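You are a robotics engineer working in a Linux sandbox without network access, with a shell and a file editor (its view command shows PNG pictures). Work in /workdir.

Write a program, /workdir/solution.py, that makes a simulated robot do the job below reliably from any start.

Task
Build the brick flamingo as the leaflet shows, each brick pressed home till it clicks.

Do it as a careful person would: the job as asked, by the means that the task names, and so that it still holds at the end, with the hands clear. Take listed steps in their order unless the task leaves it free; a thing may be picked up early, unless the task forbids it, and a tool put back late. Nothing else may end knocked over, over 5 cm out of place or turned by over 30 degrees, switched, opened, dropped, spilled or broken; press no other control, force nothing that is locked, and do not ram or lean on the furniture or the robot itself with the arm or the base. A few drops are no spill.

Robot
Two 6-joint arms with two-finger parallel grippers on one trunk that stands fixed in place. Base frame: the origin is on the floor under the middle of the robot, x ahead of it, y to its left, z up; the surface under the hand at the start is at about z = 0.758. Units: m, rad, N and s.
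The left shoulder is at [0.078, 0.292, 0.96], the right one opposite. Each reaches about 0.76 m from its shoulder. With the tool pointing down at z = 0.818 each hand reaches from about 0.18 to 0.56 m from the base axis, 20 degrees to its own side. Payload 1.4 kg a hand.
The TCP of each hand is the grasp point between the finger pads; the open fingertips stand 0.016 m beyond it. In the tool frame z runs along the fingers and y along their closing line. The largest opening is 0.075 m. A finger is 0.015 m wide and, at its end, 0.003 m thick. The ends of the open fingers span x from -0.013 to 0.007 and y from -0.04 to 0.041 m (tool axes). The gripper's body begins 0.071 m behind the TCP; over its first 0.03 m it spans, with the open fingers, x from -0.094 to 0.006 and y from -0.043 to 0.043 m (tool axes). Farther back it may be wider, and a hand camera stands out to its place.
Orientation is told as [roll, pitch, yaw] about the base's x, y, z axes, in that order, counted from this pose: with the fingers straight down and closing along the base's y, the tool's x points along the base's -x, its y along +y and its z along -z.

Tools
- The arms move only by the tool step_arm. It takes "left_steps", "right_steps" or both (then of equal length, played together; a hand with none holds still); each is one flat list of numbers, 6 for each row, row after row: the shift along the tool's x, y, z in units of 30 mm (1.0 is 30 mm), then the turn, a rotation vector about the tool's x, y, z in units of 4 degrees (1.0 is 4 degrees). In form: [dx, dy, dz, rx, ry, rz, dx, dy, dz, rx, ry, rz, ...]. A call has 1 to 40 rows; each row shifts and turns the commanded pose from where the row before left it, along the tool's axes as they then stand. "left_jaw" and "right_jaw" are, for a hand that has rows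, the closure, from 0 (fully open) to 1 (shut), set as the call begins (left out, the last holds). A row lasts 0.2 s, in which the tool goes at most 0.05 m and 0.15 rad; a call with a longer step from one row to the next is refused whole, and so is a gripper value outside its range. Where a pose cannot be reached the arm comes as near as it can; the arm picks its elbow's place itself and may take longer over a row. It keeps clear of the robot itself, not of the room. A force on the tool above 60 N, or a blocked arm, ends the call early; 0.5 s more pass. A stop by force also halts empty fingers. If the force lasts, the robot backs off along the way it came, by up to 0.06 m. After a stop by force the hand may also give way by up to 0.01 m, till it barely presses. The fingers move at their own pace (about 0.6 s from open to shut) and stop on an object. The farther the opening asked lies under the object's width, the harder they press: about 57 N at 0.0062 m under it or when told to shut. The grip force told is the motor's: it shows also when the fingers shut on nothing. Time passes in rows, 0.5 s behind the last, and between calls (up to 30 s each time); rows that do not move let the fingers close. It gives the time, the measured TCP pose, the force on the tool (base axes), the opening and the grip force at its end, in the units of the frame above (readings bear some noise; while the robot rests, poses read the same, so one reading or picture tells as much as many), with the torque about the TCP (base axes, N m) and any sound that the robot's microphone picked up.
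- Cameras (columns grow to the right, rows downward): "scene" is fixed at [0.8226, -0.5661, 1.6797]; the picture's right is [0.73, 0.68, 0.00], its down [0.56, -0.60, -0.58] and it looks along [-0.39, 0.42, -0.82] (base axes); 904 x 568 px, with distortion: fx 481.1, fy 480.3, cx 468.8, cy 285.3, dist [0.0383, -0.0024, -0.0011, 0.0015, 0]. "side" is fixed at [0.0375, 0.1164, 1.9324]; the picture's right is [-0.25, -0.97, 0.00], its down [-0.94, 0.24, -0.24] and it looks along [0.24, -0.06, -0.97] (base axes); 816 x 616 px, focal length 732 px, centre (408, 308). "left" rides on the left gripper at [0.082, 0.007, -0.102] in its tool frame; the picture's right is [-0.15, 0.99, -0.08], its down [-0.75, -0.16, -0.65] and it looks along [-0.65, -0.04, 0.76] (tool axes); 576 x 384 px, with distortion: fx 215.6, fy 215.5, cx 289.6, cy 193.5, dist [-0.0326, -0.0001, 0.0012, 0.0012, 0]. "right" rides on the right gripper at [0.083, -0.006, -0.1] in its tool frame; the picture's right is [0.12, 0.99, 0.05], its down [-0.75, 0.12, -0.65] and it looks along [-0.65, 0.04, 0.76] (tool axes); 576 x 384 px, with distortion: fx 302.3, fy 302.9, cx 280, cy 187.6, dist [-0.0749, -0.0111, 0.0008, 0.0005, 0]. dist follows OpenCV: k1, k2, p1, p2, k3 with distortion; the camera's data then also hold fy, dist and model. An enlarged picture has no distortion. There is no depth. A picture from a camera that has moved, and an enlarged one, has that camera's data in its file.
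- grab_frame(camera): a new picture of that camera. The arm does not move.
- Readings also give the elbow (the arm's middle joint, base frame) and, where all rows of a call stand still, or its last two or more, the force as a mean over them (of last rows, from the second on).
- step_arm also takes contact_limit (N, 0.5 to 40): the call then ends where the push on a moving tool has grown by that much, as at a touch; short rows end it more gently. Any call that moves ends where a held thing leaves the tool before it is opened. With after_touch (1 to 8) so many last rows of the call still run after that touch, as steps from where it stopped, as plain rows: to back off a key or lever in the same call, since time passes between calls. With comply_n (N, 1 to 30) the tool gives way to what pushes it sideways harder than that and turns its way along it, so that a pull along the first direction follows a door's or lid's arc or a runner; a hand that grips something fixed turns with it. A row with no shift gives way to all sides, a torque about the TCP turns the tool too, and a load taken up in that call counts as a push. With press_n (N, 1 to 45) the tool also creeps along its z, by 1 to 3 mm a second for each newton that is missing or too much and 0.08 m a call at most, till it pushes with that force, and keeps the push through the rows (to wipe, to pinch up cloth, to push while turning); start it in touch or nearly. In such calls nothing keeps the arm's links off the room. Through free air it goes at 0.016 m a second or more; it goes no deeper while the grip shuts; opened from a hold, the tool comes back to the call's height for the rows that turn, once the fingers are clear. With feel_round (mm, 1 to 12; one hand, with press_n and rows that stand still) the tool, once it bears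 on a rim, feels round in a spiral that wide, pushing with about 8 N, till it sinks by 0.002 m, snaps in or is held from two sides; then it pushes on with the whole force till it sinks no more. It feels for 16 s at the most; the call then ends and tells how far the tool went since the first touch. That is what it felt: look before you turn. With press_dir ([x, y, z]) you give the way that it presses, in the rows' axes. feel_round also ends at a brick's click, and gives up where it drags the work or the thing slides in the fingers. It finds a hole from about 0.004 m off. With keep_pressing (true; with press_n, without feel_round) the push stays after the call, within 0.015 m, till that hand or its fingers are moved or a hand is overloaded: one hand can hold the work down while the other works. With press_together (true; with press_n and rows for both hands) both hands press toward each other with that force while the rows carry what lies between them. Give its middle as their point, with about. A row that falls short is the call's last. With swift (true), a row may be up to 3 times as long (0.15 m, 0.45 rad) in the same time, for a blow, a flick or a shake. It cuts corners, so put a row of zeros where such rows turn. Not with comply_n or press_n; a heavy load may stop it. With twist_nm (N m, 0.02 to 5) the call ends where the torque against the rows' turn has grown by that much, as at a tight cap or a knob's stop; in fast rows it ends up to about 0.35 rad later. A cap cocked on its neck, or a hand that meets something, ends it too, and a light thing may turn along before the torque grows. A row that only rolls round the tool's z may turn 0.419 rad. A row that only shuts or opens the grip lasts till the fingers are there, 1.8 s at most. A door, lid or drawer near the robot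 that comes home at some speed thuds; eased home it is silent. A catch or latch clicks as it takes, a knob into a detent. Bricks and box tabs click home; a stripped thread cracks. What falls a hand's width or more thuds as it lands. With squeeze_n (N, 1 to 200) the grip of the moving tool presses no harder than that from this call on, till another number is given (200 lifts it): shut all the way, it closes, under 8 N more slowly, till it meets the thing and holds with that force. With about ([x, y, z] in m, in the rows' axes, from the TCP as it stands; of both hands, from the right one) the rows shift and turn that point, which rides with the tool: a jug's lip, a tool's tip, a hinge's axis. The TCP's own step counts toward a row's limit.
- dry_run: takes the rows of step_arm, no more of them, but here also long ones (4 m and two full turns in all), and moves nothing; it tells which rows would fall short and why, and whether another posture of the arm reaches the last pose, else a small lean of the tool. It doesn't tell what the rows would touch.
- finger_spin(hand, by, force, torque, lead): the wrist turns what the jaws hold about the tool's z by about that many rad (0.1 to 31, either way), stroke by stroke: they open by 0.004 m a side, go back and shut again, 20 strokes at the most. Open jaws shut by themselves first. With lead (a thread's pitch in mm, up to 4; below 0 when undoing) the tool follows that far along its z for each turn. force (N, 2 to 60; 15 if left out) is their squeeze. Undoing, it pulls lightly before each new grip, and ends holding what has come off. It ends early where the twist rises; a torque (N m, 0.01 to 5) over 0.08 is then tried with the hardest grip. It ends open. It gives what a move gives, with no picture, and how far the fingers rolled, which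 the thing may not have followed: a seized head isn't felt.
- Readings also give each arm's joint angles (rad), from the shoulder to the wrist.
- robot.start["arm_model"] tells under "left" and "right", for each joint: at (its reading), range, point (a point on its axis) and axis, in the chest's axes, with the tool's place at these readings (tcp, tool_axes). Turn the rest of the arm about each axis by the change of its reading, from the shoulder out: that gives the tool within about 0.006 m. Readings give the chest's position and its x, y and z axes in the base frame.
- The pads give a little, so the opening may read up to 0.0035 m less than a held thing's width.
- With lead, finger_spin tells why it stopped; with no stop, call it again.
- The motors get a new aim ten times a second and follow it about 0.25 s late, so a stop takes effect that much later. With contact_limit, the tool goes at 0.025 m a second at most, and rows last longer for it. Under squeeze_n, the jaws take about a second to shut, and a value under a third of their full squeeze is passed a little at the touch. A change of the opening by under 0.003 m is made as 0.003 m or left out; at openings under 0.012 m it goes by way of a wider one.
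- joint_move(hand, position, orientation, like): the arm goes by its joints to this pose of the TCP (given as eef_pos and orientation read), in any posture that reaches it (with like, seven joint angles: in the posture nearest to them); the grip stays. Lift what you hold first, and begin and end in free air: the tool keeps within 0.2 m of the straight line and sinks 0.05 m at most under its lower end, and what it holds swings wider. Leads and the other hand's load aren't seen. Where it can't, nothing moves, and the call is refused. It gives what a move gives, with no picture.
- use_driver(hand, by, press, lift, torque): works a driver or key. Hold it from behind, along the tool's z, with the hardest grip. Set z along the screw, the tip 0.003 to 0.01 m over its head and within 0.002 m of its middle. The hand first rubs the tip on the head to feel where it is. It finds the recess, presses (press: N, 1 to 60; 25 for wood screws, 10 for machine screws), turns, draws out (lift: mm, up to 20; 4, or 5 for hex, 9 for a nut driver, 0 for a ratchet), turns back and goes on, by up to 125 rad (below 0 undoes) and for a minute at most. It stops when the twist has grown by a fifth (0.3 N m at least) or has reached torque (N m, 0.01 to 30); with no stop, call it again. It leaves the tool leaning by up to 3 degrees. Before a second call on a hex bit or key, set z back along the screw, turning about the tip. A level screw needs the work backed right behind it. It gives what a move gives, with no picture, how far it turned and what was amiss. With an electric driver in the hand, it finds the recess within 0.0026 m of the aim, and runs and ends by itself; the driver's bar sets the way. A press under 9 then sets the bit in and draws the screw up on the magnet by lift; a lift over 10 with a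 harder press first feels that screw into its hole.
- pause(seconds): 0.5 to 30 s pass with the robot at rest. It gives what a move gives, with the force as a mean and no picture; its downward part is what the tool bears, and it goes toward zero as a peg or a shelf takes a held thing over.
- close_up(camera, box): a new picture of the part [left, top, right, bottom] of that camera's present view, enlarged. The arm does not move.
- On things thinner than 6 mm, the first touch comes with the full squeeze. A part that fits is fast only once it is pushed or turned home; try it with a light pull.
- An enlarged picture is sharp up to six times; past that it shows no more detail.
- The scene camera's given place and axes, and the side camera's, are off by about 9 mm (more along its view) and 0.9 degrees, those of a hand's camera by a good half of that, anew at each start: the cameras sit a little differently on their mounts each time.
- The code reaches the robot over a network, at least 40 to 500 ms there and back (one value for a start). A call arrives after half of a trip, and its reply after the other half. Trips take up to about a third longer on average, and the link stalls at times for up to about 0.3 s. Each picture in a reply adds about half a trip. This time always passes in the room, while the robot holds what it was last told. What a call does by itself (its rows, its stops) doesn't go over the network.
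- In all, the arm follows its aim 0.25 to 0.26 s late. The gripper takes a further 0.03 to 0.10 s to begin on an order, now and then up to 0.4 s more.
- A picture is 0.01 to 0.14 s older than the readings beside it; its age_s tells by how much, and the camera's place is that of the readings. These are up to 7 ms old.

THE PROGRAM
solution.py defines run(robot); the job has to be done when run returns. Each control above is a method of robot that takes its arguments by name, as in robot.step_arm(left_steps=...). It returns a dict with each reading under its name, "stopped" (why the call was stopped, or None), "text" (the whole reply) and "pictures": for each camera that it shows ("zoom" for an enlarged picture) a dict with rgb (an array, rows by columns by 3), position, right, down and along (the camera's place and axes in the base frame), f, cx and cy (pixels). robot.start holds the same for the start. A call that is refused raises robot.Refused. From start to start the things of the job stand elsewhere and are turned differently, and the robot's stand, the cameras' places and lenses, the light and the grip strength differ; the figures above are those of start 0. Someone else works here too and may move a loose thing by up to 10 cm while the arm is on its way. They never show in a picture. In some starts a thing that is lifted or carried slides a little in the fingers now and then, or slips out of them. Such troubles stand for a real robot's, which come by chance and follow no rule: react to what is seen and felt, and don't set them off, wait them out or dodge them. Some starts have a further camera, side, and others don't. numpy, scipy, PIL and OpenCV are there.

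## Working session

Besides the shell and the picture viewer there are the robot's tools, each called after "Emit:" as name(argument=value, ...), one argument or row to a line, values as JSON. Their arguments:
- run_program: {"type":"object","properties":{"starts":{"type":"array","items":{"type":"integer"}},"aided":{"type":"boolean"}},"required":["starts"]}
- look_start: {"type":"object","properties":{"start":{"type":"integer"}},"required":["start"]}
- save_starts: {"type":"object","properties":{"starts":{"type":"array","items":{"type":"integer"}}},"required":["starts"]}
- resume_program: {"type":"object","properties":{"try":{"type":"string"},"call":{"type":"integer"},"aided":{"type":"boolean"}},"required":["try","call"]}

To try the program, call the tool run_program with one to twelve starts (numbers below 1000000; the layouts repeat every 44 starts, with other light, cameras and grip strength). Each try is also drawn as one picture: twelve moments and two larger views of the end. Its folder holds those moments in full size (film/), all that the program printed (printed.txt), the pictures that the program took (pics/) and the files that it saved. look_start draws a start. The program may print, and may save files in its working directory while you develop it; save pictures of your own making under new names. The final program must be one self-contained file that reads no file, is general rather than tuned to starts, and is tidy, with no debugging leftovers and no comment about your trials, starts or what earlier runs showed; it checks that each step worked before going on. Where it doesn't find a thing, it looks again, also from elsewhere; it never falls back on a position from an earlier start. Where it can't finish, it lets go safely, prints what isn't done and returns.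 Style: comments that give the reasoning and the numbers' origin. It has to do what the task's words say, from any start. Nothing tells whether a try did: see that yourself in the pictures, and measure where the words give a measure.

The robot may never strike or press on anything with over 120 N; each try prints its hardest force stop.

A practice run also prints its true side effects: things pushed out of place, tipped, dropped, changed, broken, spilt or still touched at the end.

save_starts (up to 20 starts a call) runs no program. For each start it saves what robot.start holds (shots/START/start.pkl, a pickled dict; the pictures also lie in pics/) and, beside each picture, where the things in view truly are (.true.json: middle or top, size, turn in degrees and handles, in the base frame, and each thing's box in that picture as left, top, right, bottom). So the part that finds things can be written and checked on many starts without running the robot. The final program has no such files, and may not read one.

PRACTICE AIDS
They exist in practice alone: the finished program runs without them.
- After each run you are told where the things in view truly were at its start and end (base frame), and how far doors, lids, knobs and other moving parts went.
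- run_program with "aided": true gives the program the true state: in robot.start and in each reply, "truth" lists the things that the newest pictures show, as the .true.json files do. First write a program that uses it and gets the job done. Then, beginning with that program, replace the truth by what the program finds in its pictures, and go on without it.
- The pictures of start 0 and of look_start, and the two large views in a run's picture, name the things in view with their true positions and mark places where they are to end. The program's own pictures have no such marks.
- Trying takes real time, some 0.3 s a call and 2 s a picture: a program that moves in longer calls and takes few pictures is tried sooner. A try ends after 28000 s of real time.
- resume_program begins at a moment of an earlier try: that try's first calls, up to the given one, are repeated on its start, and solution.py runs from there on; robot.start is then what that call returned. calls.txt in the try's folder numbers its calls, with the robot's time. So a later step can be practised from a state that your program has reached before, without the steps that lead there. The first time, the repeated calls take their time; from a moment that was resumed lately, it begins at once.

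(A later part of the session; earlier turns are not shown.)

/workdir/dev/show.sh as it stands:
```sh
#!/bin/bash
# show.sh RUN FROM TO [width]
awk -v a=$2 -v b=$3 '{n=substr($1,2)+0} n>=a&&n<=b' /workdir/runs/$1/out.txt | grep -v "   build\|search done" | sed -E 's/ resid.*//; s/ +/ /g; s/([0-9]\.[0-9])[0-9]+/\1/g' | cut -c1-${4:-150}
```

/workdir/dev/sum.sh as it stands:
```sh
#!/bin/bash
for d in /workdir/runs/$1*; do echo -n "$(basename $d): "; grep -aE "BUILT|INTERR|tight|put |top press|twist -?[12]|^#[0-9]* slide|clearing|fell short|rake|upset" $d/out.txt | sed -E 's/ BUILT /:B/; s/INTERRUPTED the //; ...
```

Emit:
run_program(
  starts=[306,350,341,385,376,83,295,78],
)

```text
start 306: the program ran to its end; ended at 1478 s after 887 calls; force stops 0; side effects: none; picture: runs/055_start306/film.png
truly, at the start (base frame, m): light blue base plate middle [0.491, 0.002, 0.764], turned -112.0 degrees; light green two-by-two building plate middle [0.565, 0.254, 0.769], turned -130.0 degrees; orange round brick middle [0.459, 0.43, 0.771], turned 99.0 degrees; orange round brick middle [0.616, 0.048, 0.771], turned -38.0 degrees; orange round brick middle [0.591, 0.182, 0.776], turned -127.0 degrees; orange round brick middle [0.358, 0.022, 0.771], turned 96.0 degrees; pink two-by-six brick middle [0.712, 0.338, 0.771], turned -103.0 degrees; pink two-by-four brick middle [0.745, -0.373, 0.771], turned -51.0 degrees; white two-by-two sloped brick middle [0.399, 0.256, 0.771], turned -33.0 degrees; pink round brick middle [0.418, -0.304, 0.776], turned -153.0 degrees; red two-by-two sloped brick middle [0.519, -0.391, 0.776], turned 32.0 degrees; pink round brick middle [0.308, -0.261, 0.771], turned 88.0 degrees; pink two-by-three brick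 middle [0.343, -0.18, 0.771], turned -68.0 degrees; white one-by-two brick middle [0.444, -0.144, 0.771], turned 67.0 degrees; black two-by-two sloped brick middle [0.493, 0.19, 0.776], turned -41.0 degrees; pink two-by-two building plate middle [0.322, -0.56, 0.764], turned 16.0 degrees
truly, at the end (base frame, m): light blue base plate middle [0.458, 0.036, 0.764], turned -112.0 degrees; light green two-by-two building plate middle [0.463, -0.035, 0.771], turned -112.0 degrees; orange round brick middle [0.452, 0.021, 0.796], turned 68.0 degrees; orange round brick middle [0.47, 0.066, 0.796], turned 158.0 degrees; orange round brick middle [0.47, 0.066, 0.777], turned 68.0 degrees; orange round brick middle [0.452, 0.021, 0.777], turned -22.0 degrees; pink two-by-six brick middle [0.458, 0.036, 0.816], turned 68.0 degrees; pink two-by-four brick middle [0.464, 0.051, 0.835], turned 68.0 degrees; white two-by-two sloped brick middle [0.446, 0.006, 0.835], turned -112.0 degrees; pink round brick middle [0.471, 0.065, 0.873], turned -112.0 degrees; red two-by-two sloped brick middle [0.458, 0.036, 0.854], turned -112.0 degrees; pink round brick middle [0.47, 0.065, 0.854], turned 68.0 degrees; pink two-by-three brick middle [0.474, 0.073, 0.892], turned -112.0 degrees; white one-by-two brick middle [0.468, 0.058, 0.912], turned 158.0 degrees; black two-by-two sloped brick middle [0.477, 0.08, 0.912], turned 68.0 degrees; pink two-by-two building plate middle [0.471, 0.065, 0.925], turned -22.0 degrees

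start 350: the program ran to its end; ended at 1416 s after 851 calls; force stops 0; side effects: none; picture: runs/055_start350/film.png
truly, at the start (base frame, m): light blue base plate middle [0.491, 0.002, 0.764], turned -112.0 degrees; light green two-by-two building plate middle [0.565, 0.254, 0.769], turned -130.0 degrees; orange round brick middle [0.459, 0.43, 0.771], turned 99.0 degrees; orange round brick middle [0.616, 0.048, 0.771], turned -38.0 degrees; orange round brick middle [0.591, 0.182, 0.776], turned -127.0 degrees; orange round brick middle [0.358, 0.022, 0.771], turned 96.0 degrees; pink two-by-six brick middle [0.712, 0.338, 0.771], turned -103.0 degrees; pink two-by-four brick middle [0.745, -0.373, 0.771], turned -51.0 degrees; white two-by-two sloped brick middle [0.399, 0.256, 0.771], turned -33.0 degrees; pink round brick middle [0.418, -0.304, 0.776], turned -153.0 degrees; red two-by-two sloped brick middle [0.519, -0.391, 0.776], turned 32.0 degrees; pink round brick middle [0.308, -0.261, 0.771], turned 88.0 degrees; pink two-by-three brick middle [0.343, -0.18, 0.771], turned -68.0 degrees; white one-by-two brick middle [0.444, -0.144, 0.771], turned 67.0 degrees; black two-by-two sloped brick middle [0.493, 0.19, 0.776], turned -41.0 degrees; pink two-by-two building plate middle [0.322, -0.56, 0.764], turned 16.0 degrees
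truly, at the end (base frame, m): light blue base plate middle [0.452, 0.017, 0.764], turned -112.0 degrees; light green two-by-two building plate middle [0.457, -0.054, 0.771], turned -112.0 degrees; orange round brick middle [0.446, 0.002, 0.796], turned 68.0 degrees; orange round brick middle [0.463, 0.047, 0.796], turned 158.0 degrees; orange round brick middle [0.464, 0.047, 0.777], turned 68.0 degrees; orange round brick middle [0.446, 0.002, 0.777], turned -22.0 degrees; pink two-by-six brick middle [0.452, 0.017, 0.816], turned -112.0 degrees; pink two-by-four brick middle [0.457, 0.032, 0.835], turned -112.0 degrees; white two-by-two sloped brick middle [0.44, -0.013, 0.835], turned -112.0 degrees; pink round brick middle [0.463, 0.047, 0.873], turned 68.0 degrees; red two-by-two sloped brick middle [0.452, 0.017, 0.854], turned -112.0 degrees; pink round brick middle [0.463, 0.047, 0.854], turned 68.0 degrees; pink two-by-three brick middle [0.466, 0.054, 0.892], turned -112.0 degrees; white one-by-two brick middle [0.461, 0.04, 0.912], turned 158.0 degrees; black two-by-two sloped brick middle [0.469, 0.062, 0.912], turned 68.0 degrees; pink two-by-two building plate middle [0.463, 0.047, 0.924], turned 68.0 degrees

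start 341: the program ran to its end; ended at 1378 s after 768 calls; force stops 0; side effects: none; picture: runs/055_start341/film.png
truly, at the start (base frame, m): light blue base plate middle [0.513, 0.038, 0.763], turned -71.0 degrees; light green two-by-two building plate middle [0.556, 0.322, 0.768], turned -77.0 degrees; orange round brick middle [0.402, 0.268, 0.769], turned 40.0 degrees; orange round brick middle [0.459, 0.395, 0.774], turned -122.0 degrees; orange round brick middle [0.622, -0.03, 0.769], turned 99.0 degrees; orange round brick middle [0.397, 0.146, 0.769], turned 179.0 degrees; pink two-by-six brick middle [0.716, 0.311, 0.769], turned -58.0 degrees; pink two-by-four brick middle [0.58, -0.195, 0.774], turned 29.0 degrees; white two-by-two sloped brick middle [0.637, 0.363, 0.774], turned -112.0 degrees; pink round brick middle [0.558, 0.494, 0.769], turned 13.0 degrees; red two-by-two sloped brick middle [0.458, -0.292, 0.774], turned -152.0 degrees; pink round brick middle [0.36, -0.22, 0.769], turned 42.0 degrees; pink two-by-three brick middle [0.428, -0.093, 0.769], turned -30.0 degrees; white one-by-two brick middle [0.512, -0.086, 0.769], turned -168.0 degrees; black two-by-two sloped brick middle [0.632, 0.051, 0.769], turned 32.0 degrees; pink two-by-two building plate middle [0.351, -0.309, 0.763], turned -140.0 degrees
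truly, at the end (base frame, m): light blue base plate middle [0.452, 0.047, 0.763], turned -71.0 degrees; light green two-by-two building plate middle [0.503, -0.003, 0.769], turned -71.0 degrees; orange round brick middle [0.441, 0.077, 0.776], turned -71.0 degrees; orange round brick middle [0.457, 0.032, 0.795], turned 19.0 degrees; orange round brick middle [0.441, 0.077, 0.795], turned -161.0 degrees; orange round brick middle [0.457, 0.032, 0.776], turned -161.0 degrees; pink two-by-six brick middle [0.452, 0.047, 0.814], turned 109.0 degrees; pink two-by-four brick middle [0.447, 0.062, 0.833], turned 109.0 degrees; white two-by-two sloped brick middle [0.462, 0.017, 0.833], turned -71.0 degrees; pink round brick middle [0.442, 0.077, 0.872], turned 109.0 degrees; red two-by-two sloped brick middle [0.452, 0.047, 0.852], turned -71.0 degrees; pink round brick middle [0.442, 0.077, 0.853], turned -71.0 degrees; pink two-by-three brick middle [0.439, 0.085, 0.891], turned -71.0 degrees; white one-by-two brick middle [0.444, 0.07, 0.91], turned -162.0 degrees; black two-by-two sloped brick middle [0.437, 0.093, 0.91], turned 109.0 degrees; pink two-by-two building plate middle [0.442, 0.078, 0.923], turned -161.0 degrees

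start 385: the program ran to its end; ended at 1977 s after 1016 calls; force stops 0; side effects: none; picture: runs/055_start385/film.png
truly, at the start (base frame, m): light blue base plate middle [0.513, 0.038, 0.763], turned -71.0 degrees; light green two-by-two building plate middle [0.556, 0.322, 0.768], turned -77.0 degrees; orange round brick middle [0.402, 0.268, 0.769], turned 40.0 degrees; orange round brick middle [0.459, 0.395, 0.774], turned -122.0 degrees; orange round brick middle [0.622, -0.03, 0.769], turned 99.0 degrees; orange round brick middle [0.397, 0.146, 0.769], turned 179.0 degrees; pink two-by-six brick middle [0.716, 0.311, 0.769], turned -58.0 degrees; pink two-by-four brick middle [0.58, -0.195, 0.774], turned 29.0 degrees; white two-by-two sloped brick middle [0.637, 0.363, 0.774], turned -112.0 degrees; pink round brick middle [0.558, 0.494, 0.769], turned 13.0 degrees; red two-by-two sloped brick middle [0.458, -0.292, 0.774], turned -152.0 degrees; pink round brick middle [0.36, -0.22, 0.769], turned 42.0 degrees; pink two-by-three brick middle [0.428, -0.093, 0.769], turned -30.0 degrees; white one-by-two brick middle [0.512, -0.086, 0.769], turned -168.0 degrees; black two-by-two sloped brick middle [0.632, 0.051, 0.769], turned 32.0 degrees; pink two-by-two building plate middle [0.351, -0.309, 0.763], turned -140.0 degrees
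truly, at the end (base frame, m): light blue base plate middle [0.46, 0.049, 0.763], turned -73.0 degrees; light green two-by-two building plate middle [0.51, -0.003, 0.769], turned -73.0 degrees; orange round brick middle [0.451, 0.079, 0.776], turned -73.0 degrees; orange round brick middle [0.465, 0.033, 0.795], turned 17.0 degrees; orange round brick middle [0.451, 0.079, 0.795], turned -163.0 degrees; orange round brick middle [0.465, 0.033, 0.776], turned 17.0 degrees; pink two-by-six brick middle [0.46, 0.049, 0.814], turned 107.0 degrees; pink two-by-four brick middle [0.456, 0.064, 0.833], turned 107.0 degrees; white two-by-two sloped brick middle [0.47, 0.018, 0.833], turned -73.0 degrees; pink round brick middle [0.451, 0.079, 0.872], turned 107.0 degrees; red two-by-two sloped brick middle [0.46, 0.049, 0.853], turned -73.0 degrees; pink round brick middle [0.451, 0.079, 0.853], turned 17.0 degrees; pink two-by-three brick middle [0.449, 0.087, 0.891], turned -73.0 degrees; white one-by-two brick middle [0.453, 0.072, 0.91], turned -163.0 degrees; black two-by-two sloped brick middle [0.446, 0.094, 0.91], turned 107.0 degrees; pink two-by-two building plate middle [0.451, 0.079, 0.923], turned 17.0 degrees

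start 376: the program ran to its end; ended at 1558 s after 834 calls; force stops 0; side effects: none; picture: runs/055_start376/film.png
truly, at the start (base frame, m): light blue base plate middle [0.479, -0.102, 0.758], turned -95.0 degrees; light green two-by-two building plate middle [0.514, 0.198, 0.763], turned 134.0 degrees; orange round brick middle [0.569, 0.357, 0.764], turned 82.0 degrees; orange round brick middle [0.371, 0.14, 0.764], turned 72.0 degrees; orange round brick middle [0.369, -0.154, 0.764], turned 171.0 degrees; orange round brick middle [0.371, -0.091, 0.764], turned -90.0 degrees; pink two-by-six brick middle [0.576, 0.183, 0.769], turned -93.0 degrees; pink two-by-four brick middle [0.383, -0.344, 0.769], turned 151.0 degrees; white two-by-two sloped brick middle [0.792, 0.186, 0.764], turned 57.0 degrees; pink round brick middle [0.566, -0.013, 0.764], turned -16.0 degrees; red two-by-two sloped brick middle [0.489, -0.312, 0.769], turned 123.0 degrees; pink round brick middle [0.284, -0.358, 0.764], turned 136.0 degrees; pink two-by-three brick middle [0.255, -0.556, 0.764], turned -101.0 degrees; white one-by-two brick middle [0.429, -0.21, 0.764], turned 172.0 degrees; black two-by-two sloped brick middle [0.364, 0.257, 0.764], turned -57.0 degrees; pink two-by-two building plate middle [0.312, -0.172, 0.758], turned -58.0 degrees
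truly, at the end (base frame, m): light blue base plate middle [0.475, -0.092, 0.758], turned -95.0 degrees; light green two-by-two building plate middle [0.449, -0.026, 0.764], turned 175.0 degrees; orange round brick middle [0.473, -0.124, 0.79], turned 175.0 degrees; orange round brick middle [0.477, -0.076, 0.79], turned 175.0 degrees; orange round brick middle [0.473, -0.124, 0.771], turned 175.0 degrees; orange round brick middle [0.477, -0.076, 0.771], turned 85.0 degrees; pink two-by-six brick middle [0.475, -0.092, 0.809], turned -95.0 degrees; pink two-by-four brick middle [0.474, -0.108, 0.828], turned -95.0 degrees; white two-by-two sloped brick middle [0.478, -0.061, 0.829], turned 85.0 degrees; pink round brick middle [0.473, -0.124, 0.867], turned -5.0 degrees; red two-by-two sloped brick middle [0.475, -0.092, 0.848], turned 85.0 degrees; pink round brick middle [0.473, -0.124, 0.848], turned -95.0 degrees; pink two-by-three brick middle [0.472, -0.132, 0.886], turned -95.0 degrees; white one-by-two brick middle [0.473, -0.116, 0.905], turned 174.0 degrees; black two-by-two sloped brick middle [0.471, -0.14, 0.905], turned -95.0 degrees; pink two-by-two building plate middle [0.473, -0.124, 0.918], turned -95.0 degrees

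start 83: the program ran to its end; ended at 1593 s after 926 calls; force stops 0; side effects: none; picture: runs/055_start83/film.png
truly, at the start (base frame, m): light blue base plate middle [0.524, 0.012, 0.77], turned -77.0 degrees; light green two-by-two building plate middle [0.516, 0.276, 0.775], turned 142.0 degrees; orange round brick middle [0.623, 0.104, 0.776], turned -160.0 degrees; orange round brick middle [0.4, 0.1, 0.776], turned 10.0 degrees; orange round brick middle [0.709, -0.214, 0.776], turned -3.0 degrees; orange round brick middle [0.497, -0.111, 0.776], turned 99.0 degrees; pink two-by-six brick middle [0.546, 0.346, 0.781], turned -68.0 degrees; pink two-by-four brick middle [0.736, -0.266, 0.778], turned -52.0 degrees; white two-by-two sloped brick middle [0.412, 0.048, 0.776], turned 4.0 degrees; pink round brick middle [0.511, 0.478, 0.776], turned 44.0 degrees; red two-by-two sloped brick middle [0.412, -0.08, 0.776], turned -71.0 degrees; pink round brick middle [0.514, -0.217, 0.781], turned 63.0 degrees; pink two-by-three brick middle [0.423, -0.336, 0.776], turned -107.0 degrees; white one-by-two brick middle [0.326, 0.243, 0.776], turned 55.0 degrees; black two-by-two sloped brick middle [0.638, 0.017, 0.776], turned -132.0 degrees; pink two-by-two building plate middle [0.54, -0.466, 0.77], turned 148.0 degrees
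truly, at the end (base frame, m): light blue base plate middle [0.411, 0.048, 0.77], turned -77.0 degrees; light green two-by-two building plate middle [0.457, -0.008, 0.776], turned -167.0 degrees; orange round brick middle [0.415, 0.032, 0.802], turned -167.0 degrees; orange round brick middle [0.404, 0.079, 0.783], turned -167.0 degrees; orange round brick middle [0.405, 0.079, 0.802], turned 13.0 degrees; orange round brick middle [0.415, 0.032, 0.783], turned -77.0 degrees; pink two-by-six brick middle [0.412, 0.048, 0.821], turned -77.0 degrees; pink two-by-four brick middle [0.408, 0.063, 0.84], turned 103.0 degrees; white two-by-two sloped brick middle [0.419, 0.016, 0.84], turned -77.0 degrees; pink round brick middle [0.405, 0.079, 0.879], turned -168.0 degrees; red two-by-two sloped brick middle [0.412, 0.048, 0.859], turned -77.0 degrees; pink round brick middle [0.405, 0.079, 0.859], turned 103.0 degrees; pink two-by-three brick middle [0.403, 0.087, 0.898], turned -78.0 degrees; white one-by-two brick middle [0.406, 0.071, 0.917], turned 13.0 degrees; black two-by-two sloped brick middle [0.401, 0.095, 0.917], turned 103.0 degrees; pink two-by-two building plate middle [0.405, 0.079, 0.93], turned -168.0 degrees

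start 295: the program ran to its end; ended at 1058 s after 804 calls; force stops 0; side effects: none; picture: runs/055_start295/film.png
truly, at the start (base frame, m): light blue base plate middle [0.415, 0.169, 0.756], turned -76.0 degrees; light green two-by-two building plate middle [0.39, 0.456, 0.761], turned 134.0 degrees; orange round brick middle [0.224, 0.625, 0.762], turned 56.0 degrees; orange round brick middle [0.374, 0.54, 0.767], turned 51.0 degrees; orange round brick middle [0.49, -0.295, 0.762], turned 162.0 degrees; orange round brick middle [0.443, 0.053, 0.762], turned 115.0 degrees; pink two-by-six brick middle [0.487, 0.316, 0.762], turned -175.0 degrees; pink two-by-four brick middle [0.553, 0.068, 0.762], turned 136.0 degrees; white two-by-two sloped brick middle [0.365, 0.279, 0.762], turned -19.0 degrees; pink round brick middle [0.532, 0.522, 0.762], turned 76.0 degrees; red two-by-two sloped brick middle [0.614, -0.042, 0.765], turned -72.0 degrees; pink round brick middle [0.502, -0.207, 0.767], turned 13.0 degrees; pink two-by-three brick middle [0.338, 0.071, 0.762], turned 16.0 degrees; white one-by-two brick middle [0.291, 0.618, 0.762], turned -111.0 degrees; black two-by-two sloped brick middle [0.274, 0.184, 0.762], turned -86.0 degrees; pink two-by-two building plate middle [0.575, -0.203, 0.761], turned -80.0 degrees
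truly, at the end (base frame, m): light blue base plate middle [0.412, 0.166, 0.756], turned -77.0 degrees; light green two-by-two building plate middle [0.458, 0.112, 0.762], turned 104.0 degrees; orange round brick middle [0.416, 0.151, 0.788], turned -167.0 degrees; orange round brick middle [0.405, 0.197, 0.769], turned -167.0 degrees; orange round brick middle [0.405, 0.197, 0.788], turned -167.0 degrees; orange round brick middle [0.416, 0.151, 0.769], turned -77.0 degrees; pink two-by-six brick middle [0.412, 0.166, 0.807], turned 103.0 degrees; pink two-by-four brick middle [0.408, 0.182, 0.826], turned 103.0 degrees; white two-by-two sloped brick middle [0.419, 0.135, 0.826], turned -77.0 degrees; pink round brick middle [0.405, 0.198, 0.845], turned 13.0 degrees; red two-by-two sloped brick middle [0.589, -0.048, 0.766], turned -74.0 degrees; pink round brick middle [0.502, -0.207, 0.767], turned 13.0 degrees; pink two-by-three brick middle [0.338, 0.071, 0.762], turned 16.0 degrees; white one-by-two brick middle [0.291, 0.618, 0.762], turned -111.0 degrees; black two-by-two sloped brick middle [0.274, 0.184, 0.762], turned -86.0 degrees; pink two-by-two building plate middle [0.575, -0.203, 0.761], turned -80.0 degrees
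Not finished, as no red slope was found. Still to go on: red slope, pink round brick, pink 2x3 brick, white 1x2 brick, black slope, pink 2x2 plate.

start 78: the program ran to its end; ended at 1643 s after 896 calls; force stops 0; side effects: none; picture: runs/055_start78/film.png
truly, at the start (base frame, m): light blue base plate middle [0.531, 0.008, 0.765], turned -74.0 degrees; light green two-by-two building plate middle [0.476, 0.272, 0.77], turned 4.0 degrees; orange round brick middle [0.349, 0.139, 0.771], turned 65.0 degrees; orange round brick middle [0.335, 0.193, 0.771], turned -86.0 degrees; orange round brick middle [0.343, -0.361, 0.779], turned 46.0 degrees; orange round brick middle [0.64, -0.364, 0.771], turned -31.0 degrees; pink two-by-six brick middle [0.623, 0.346, 0.771], turned -88.0 degrees; pink two-by-four brick middle [0.389, -0.257, 0.776], turned -45.0 degrees; white two-by-two sloped brick middle [0.448, 0.458, 0.771], turned -92.0 degrees; pink round brick middle [0.532, 0.47, 0.771], turned 170.0 degrees; red two-by-two sloped brick middle [0.411, 0.006, 0.771], turned -167.0 degrees; pink round brick middle [0.324, -0.003, 0.771], turned 94.0 degrees; pink two-by-three brick middle [0.533, -0.111, 0.771], turned -176.0 degrees; white one-by-two brick middle [0.391, 0.077, 0.771], turned 65.0 degrees; black two-by-two sloped brick middle [0.328, 0.361, 0.771], turned -26.0 degrees; pink two-by-two building plate middle [0.42, -0.12, 0.765], turned -41.0 degrees
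truly, at the end (base frame, m): light blue base plate middle [0.498, 0.061, 0.765], turned -75.0 degrees; light green two-by-two building plate middle [0.546, 0.008, 0.771], turned 15.0 degrees; orange round brick middle [0.502, 0.045, 0.778], turned 15.0 degrees; orange round brick middle [0.489, 0.092, 0.778], turned -165.0 degrees; orange round brick middle [0.502, 0.045, 0.797], turned 105.0 degrees; orange round brick middle [0.489, 0.092, 0.797], turned 15.0 degrees; pink two-by-six brick middle [0.498, 0.061, 0.816], turned 105.0 degrees; pink two-by-four brick middle [0.493, 0.076, 0.835], turned 105.0 degrees; white two-by-two sloped brick middle [0.506, 0.03, 0.835], turned -75.0 degrees; pink round brick middle [0.489, 0.091, 0.874], turned -74.0 degrees; red two-by-two sloped brick middle [0.497, 0.061, 0.855], turned -75.0 degrees; pink round brick middle [0.489, 0.091, 0.855], turned -165.0 degrees; pink two-by-three brick middle [0.487, 0.099, 0.893], turned -74.0 degrees; white one-by-two brick middle [0.491, 0.084, 0.912], turned -164.0 degrees; black two-by-two sloped brick middle [0.484, 0.107, 0.912], turned 106.0 degrees; pink two-by-two building plate middle [0.489, 0.091, 0.925], turned 16.0 degrees
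```

```bash
cd /workdir && dev/sum.sh 055 2>&1 | head -120; wc -l src/*
```

```text
055_start295: 140:B1|171:B2|204:B3|236:B4|249 put|287:B5|316:B6|358:B7|395:B8|427:B9|427 rake right red slope
055_start306: 114 slide|165:B1|167 orange round brick lies otherwise than was thought|195:B2|229:B3|259:B4|261 orange round brick is no longer there|276 put|317:B5|342 put|379:B6|407:B7|407 rake right pink 2x4 brick|409    tight path 64|428 twist 15|432 pink 2x4 brick is not between the fingers|434 twist 28|444 fingers did not shut on the pink 2x4 brick|446 twist 15|448 pink 2x4 brick is no longer there|453 rake right pink 2x4 brick|472 rake right pink 2x4 brick|498 put|543:B8|557 put|600:B9|613 put|659:B10|672 put|707:B11|738:B12|782:B13|798 put|837:B14|848 put|885:B15
055_start341: 108 slide|169:B1|201:B2|228:B3|257:B4|268 put|300:B5|325 put|359:B6|374 put|424:B7|456:B8|493:B9|503 put|546:B10|558 put|596:B11|623:B12|655:B13|666 put|707:B14|723 put|766:B15
055_start350: 108 slide|169:B1|171 orange round brick lies otherwise than was thought|202:B2|232:B3|265:B4|267 orange round brick lies otherwise than was thought|271 orange round brick is no longer there|290 put|323:B5|349 put|388:B6|419:B7|419 rake right pink 2x4 brick|438 twist 15|453 put|508:B8|520 put|562:B9|573 put|610:B10|643:B11|647 pink 2x3 brick lies otherwise than was thought|699:B12|743:B13|759 put|792:B14|821:B15|830    top press 26 0|831 top of the red slope is out of reach|839    top press 26 0|848    top press 26 0
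055_start376: 143:B1|172:B2|205:B3|237:B4|254 put|297:B5|297 twist 14|301 pink 2x6 brick lies otherwise than was thought|316 put|399:B6|399 rake left white slope|420 twist 14|435 put|477:B7|549:B8|577:B9|619:B10|660:B11|690:B12|756:B13|770 put|806:B14|832:B15
055_start385: 238 slide|300:B1|326:B2|356:B3|399:B4|414 put|451:B5|474 put|511:B6|526 put|575:B7|623:B8|652:B9|667 put|702:B10|734:B11|806:B12|840:B13|840 twist 15|855 put|912:B14|925 put|972:B15|981    top press 26 0|989    top press 26 0|990    tight path 33|999    top press 26 0|1013    top press 26 0
055_start78: 105 slide|179:B1|207:B2|236:B3|249 put|297:B4|303 orange round brick is not between the fingers|307 orange round brick is no longer there|353:B5|353 twist 15|357 pink 2x6 brick lies otherwise than was thought|385 put|423:B6|468:B7|483 put|537:B8|539 pink round brick lies otherwise than was thought|574:B9|585 put|625:B10|657:B11|672 put|714:B12|773:B13|785 put|829:B14|859:B15|868    top press 26 0|882    top press 26 0|891    top press 26 0|892 top of the green 2x2 plate is out of reach
055_start83: 105 clearing|120 put|127 clearing|136 put|143 slide|202:B1|206 orange round brick is no longer there|250:B2|278:B3|306:B4|320 put|333 orange round brick is not between the fingers|362:B5|476:B6|506:B7|506 twist 14|514 right arm stopped: stopped in row 6 (right hand): the held thing left |516 twist 14|519 pink 2x4 brick is no longer there|523 rake right pink 2x4 brick|554 put|618:B8|649:B9|685:B10|715:B11|759:B12|806:B13|823 put|862:B14|892:B15|901    top press 26 0|908    top press 26 0|914    top press 26 0|923    top press 26 0
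      0 src/__pycache__
    186 src/a_geom.py
    223 src/b_shapes.py
    201 src/c_fit.py
    226 src/d_find.py
    266 src/e_arm.py
     40 src/f_calib.py
    204 src/g_bench.py
    420 src/h_plan.py
     21 src/header.txt
    235 src/i_look.py
    187 src/j_join.py
    489 src/k_build.py
   2698 totalwc: src/__pycache__: Is a directory
```

View /workdir/runs/055_start295/film.png

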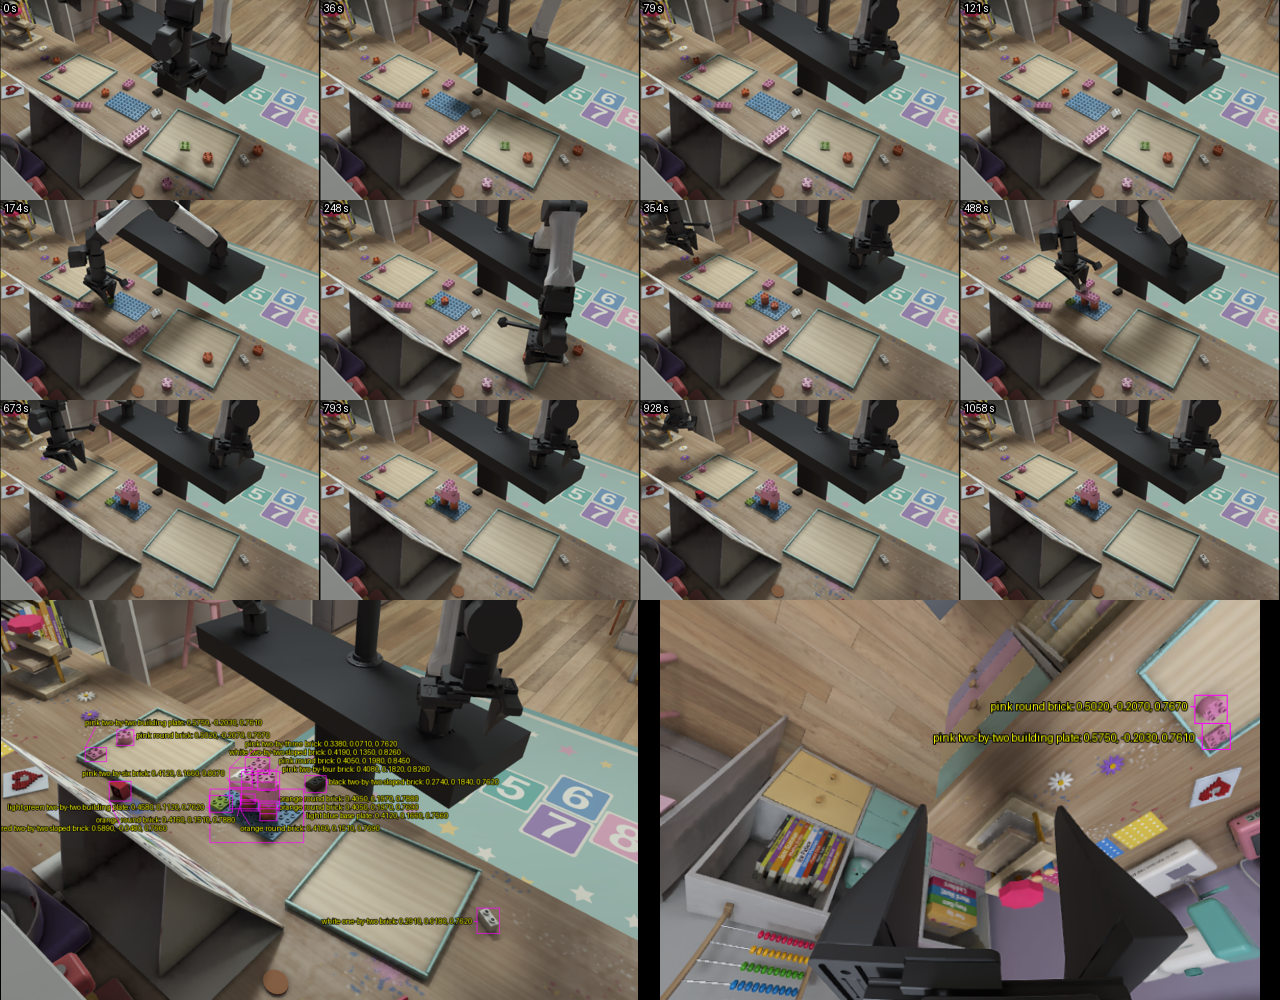

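```bash
cd /workdir && dev/show.sh 055_start295 420 470 220 | head -120; ls runs/055_start295/pics | tail -60
```

```text
#420 landed
#421 measure 0.6 0.8 off [0.1 -0.0 3.5 -0.1 -0.1 -0.1] slip [-0.0 0.0 0.0] place [0.5 -0.2 -0.3 -0.2] F 4.1
#422 press 12 click
#423 measure 0.6 0.7 off [0.2 -0.0 0.2 -0.3 -0.1 -0.2] slip [0.0 -0.0 0.0] place [0.0 0.0 0.4 0.1] F 5
#427 left [0.9 -0.3 0.5 0.0 -0.0 0.0]
#427 BUILT 9
#427 -- state, built 9 t 908 cpu 57.1
#427 plan (21.2)
#427 rake right red slope [617 -43 749] [-26 -15 0.0] [0.4 1.1 -0.7 -0.9 -0.1 -1.7]
#431 again red slope 0.8 True [0.2 -1.7 1.6] 7.3 ((red slope 143)) 143
#433 down 0.9 [0.6 -0.4 -0.0] [-1.9 1.8 4.7]
#436 settled [0.6 0.2 -0.3]
#437 hooked [-0.3 -0.0 2.3]
#442 left brick 0.3 [-2.6 1.2 26 -2.0 -2.3 -4.0]
#444 again red slope 0.1 False [-0.6 9.4 2.4] 11.1 () 20.5
#444 -- state, built 9 t 934 cpu 59.9
799_zoom.json
799_zoom.png
801_zoom.json
801_zoom.png
803_zoom.json
803_zoom.png
805_zoom.json
805_zoom.png
807_zoom.json
807_zoom.png
809_zoom.json
809_zoom.png
811_zoom.json
811_zoom.png
813_zoom.json
813_zoom.png
815_zoom.json
815_zoom.png
817_zoom.json
817_zoom.png
819_zoom.json
819_zoom.png
821_zoom.json
821_zoom.png
823_zoom.json
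823_zoom.png
825_zoom.json
825_zoom.png
827_zoom.json
827_zoom.png
829_zoom.json
829_zoom.png
831_zoom.json
831_zoom.png
833_zoom.json
833_zoom.png
835_zoom.json
835_zoom.png
837_zoom.json
837_zoom.png
840_zoom.json
840_zoom.png
842_zoom.json
842_zoom.png
844_zoom.json
844_zoom.png
846_zoom.json
846_zoom.png
848_zoom.json
848_zoom.png
850_zoom.json
850_zoom.png
852_zoom.json
852_zoom.png
854_zoom.json
854_zoom.png
856_zoom.json
856_zoom.png
858_zoom.json
858_zoom.png
```

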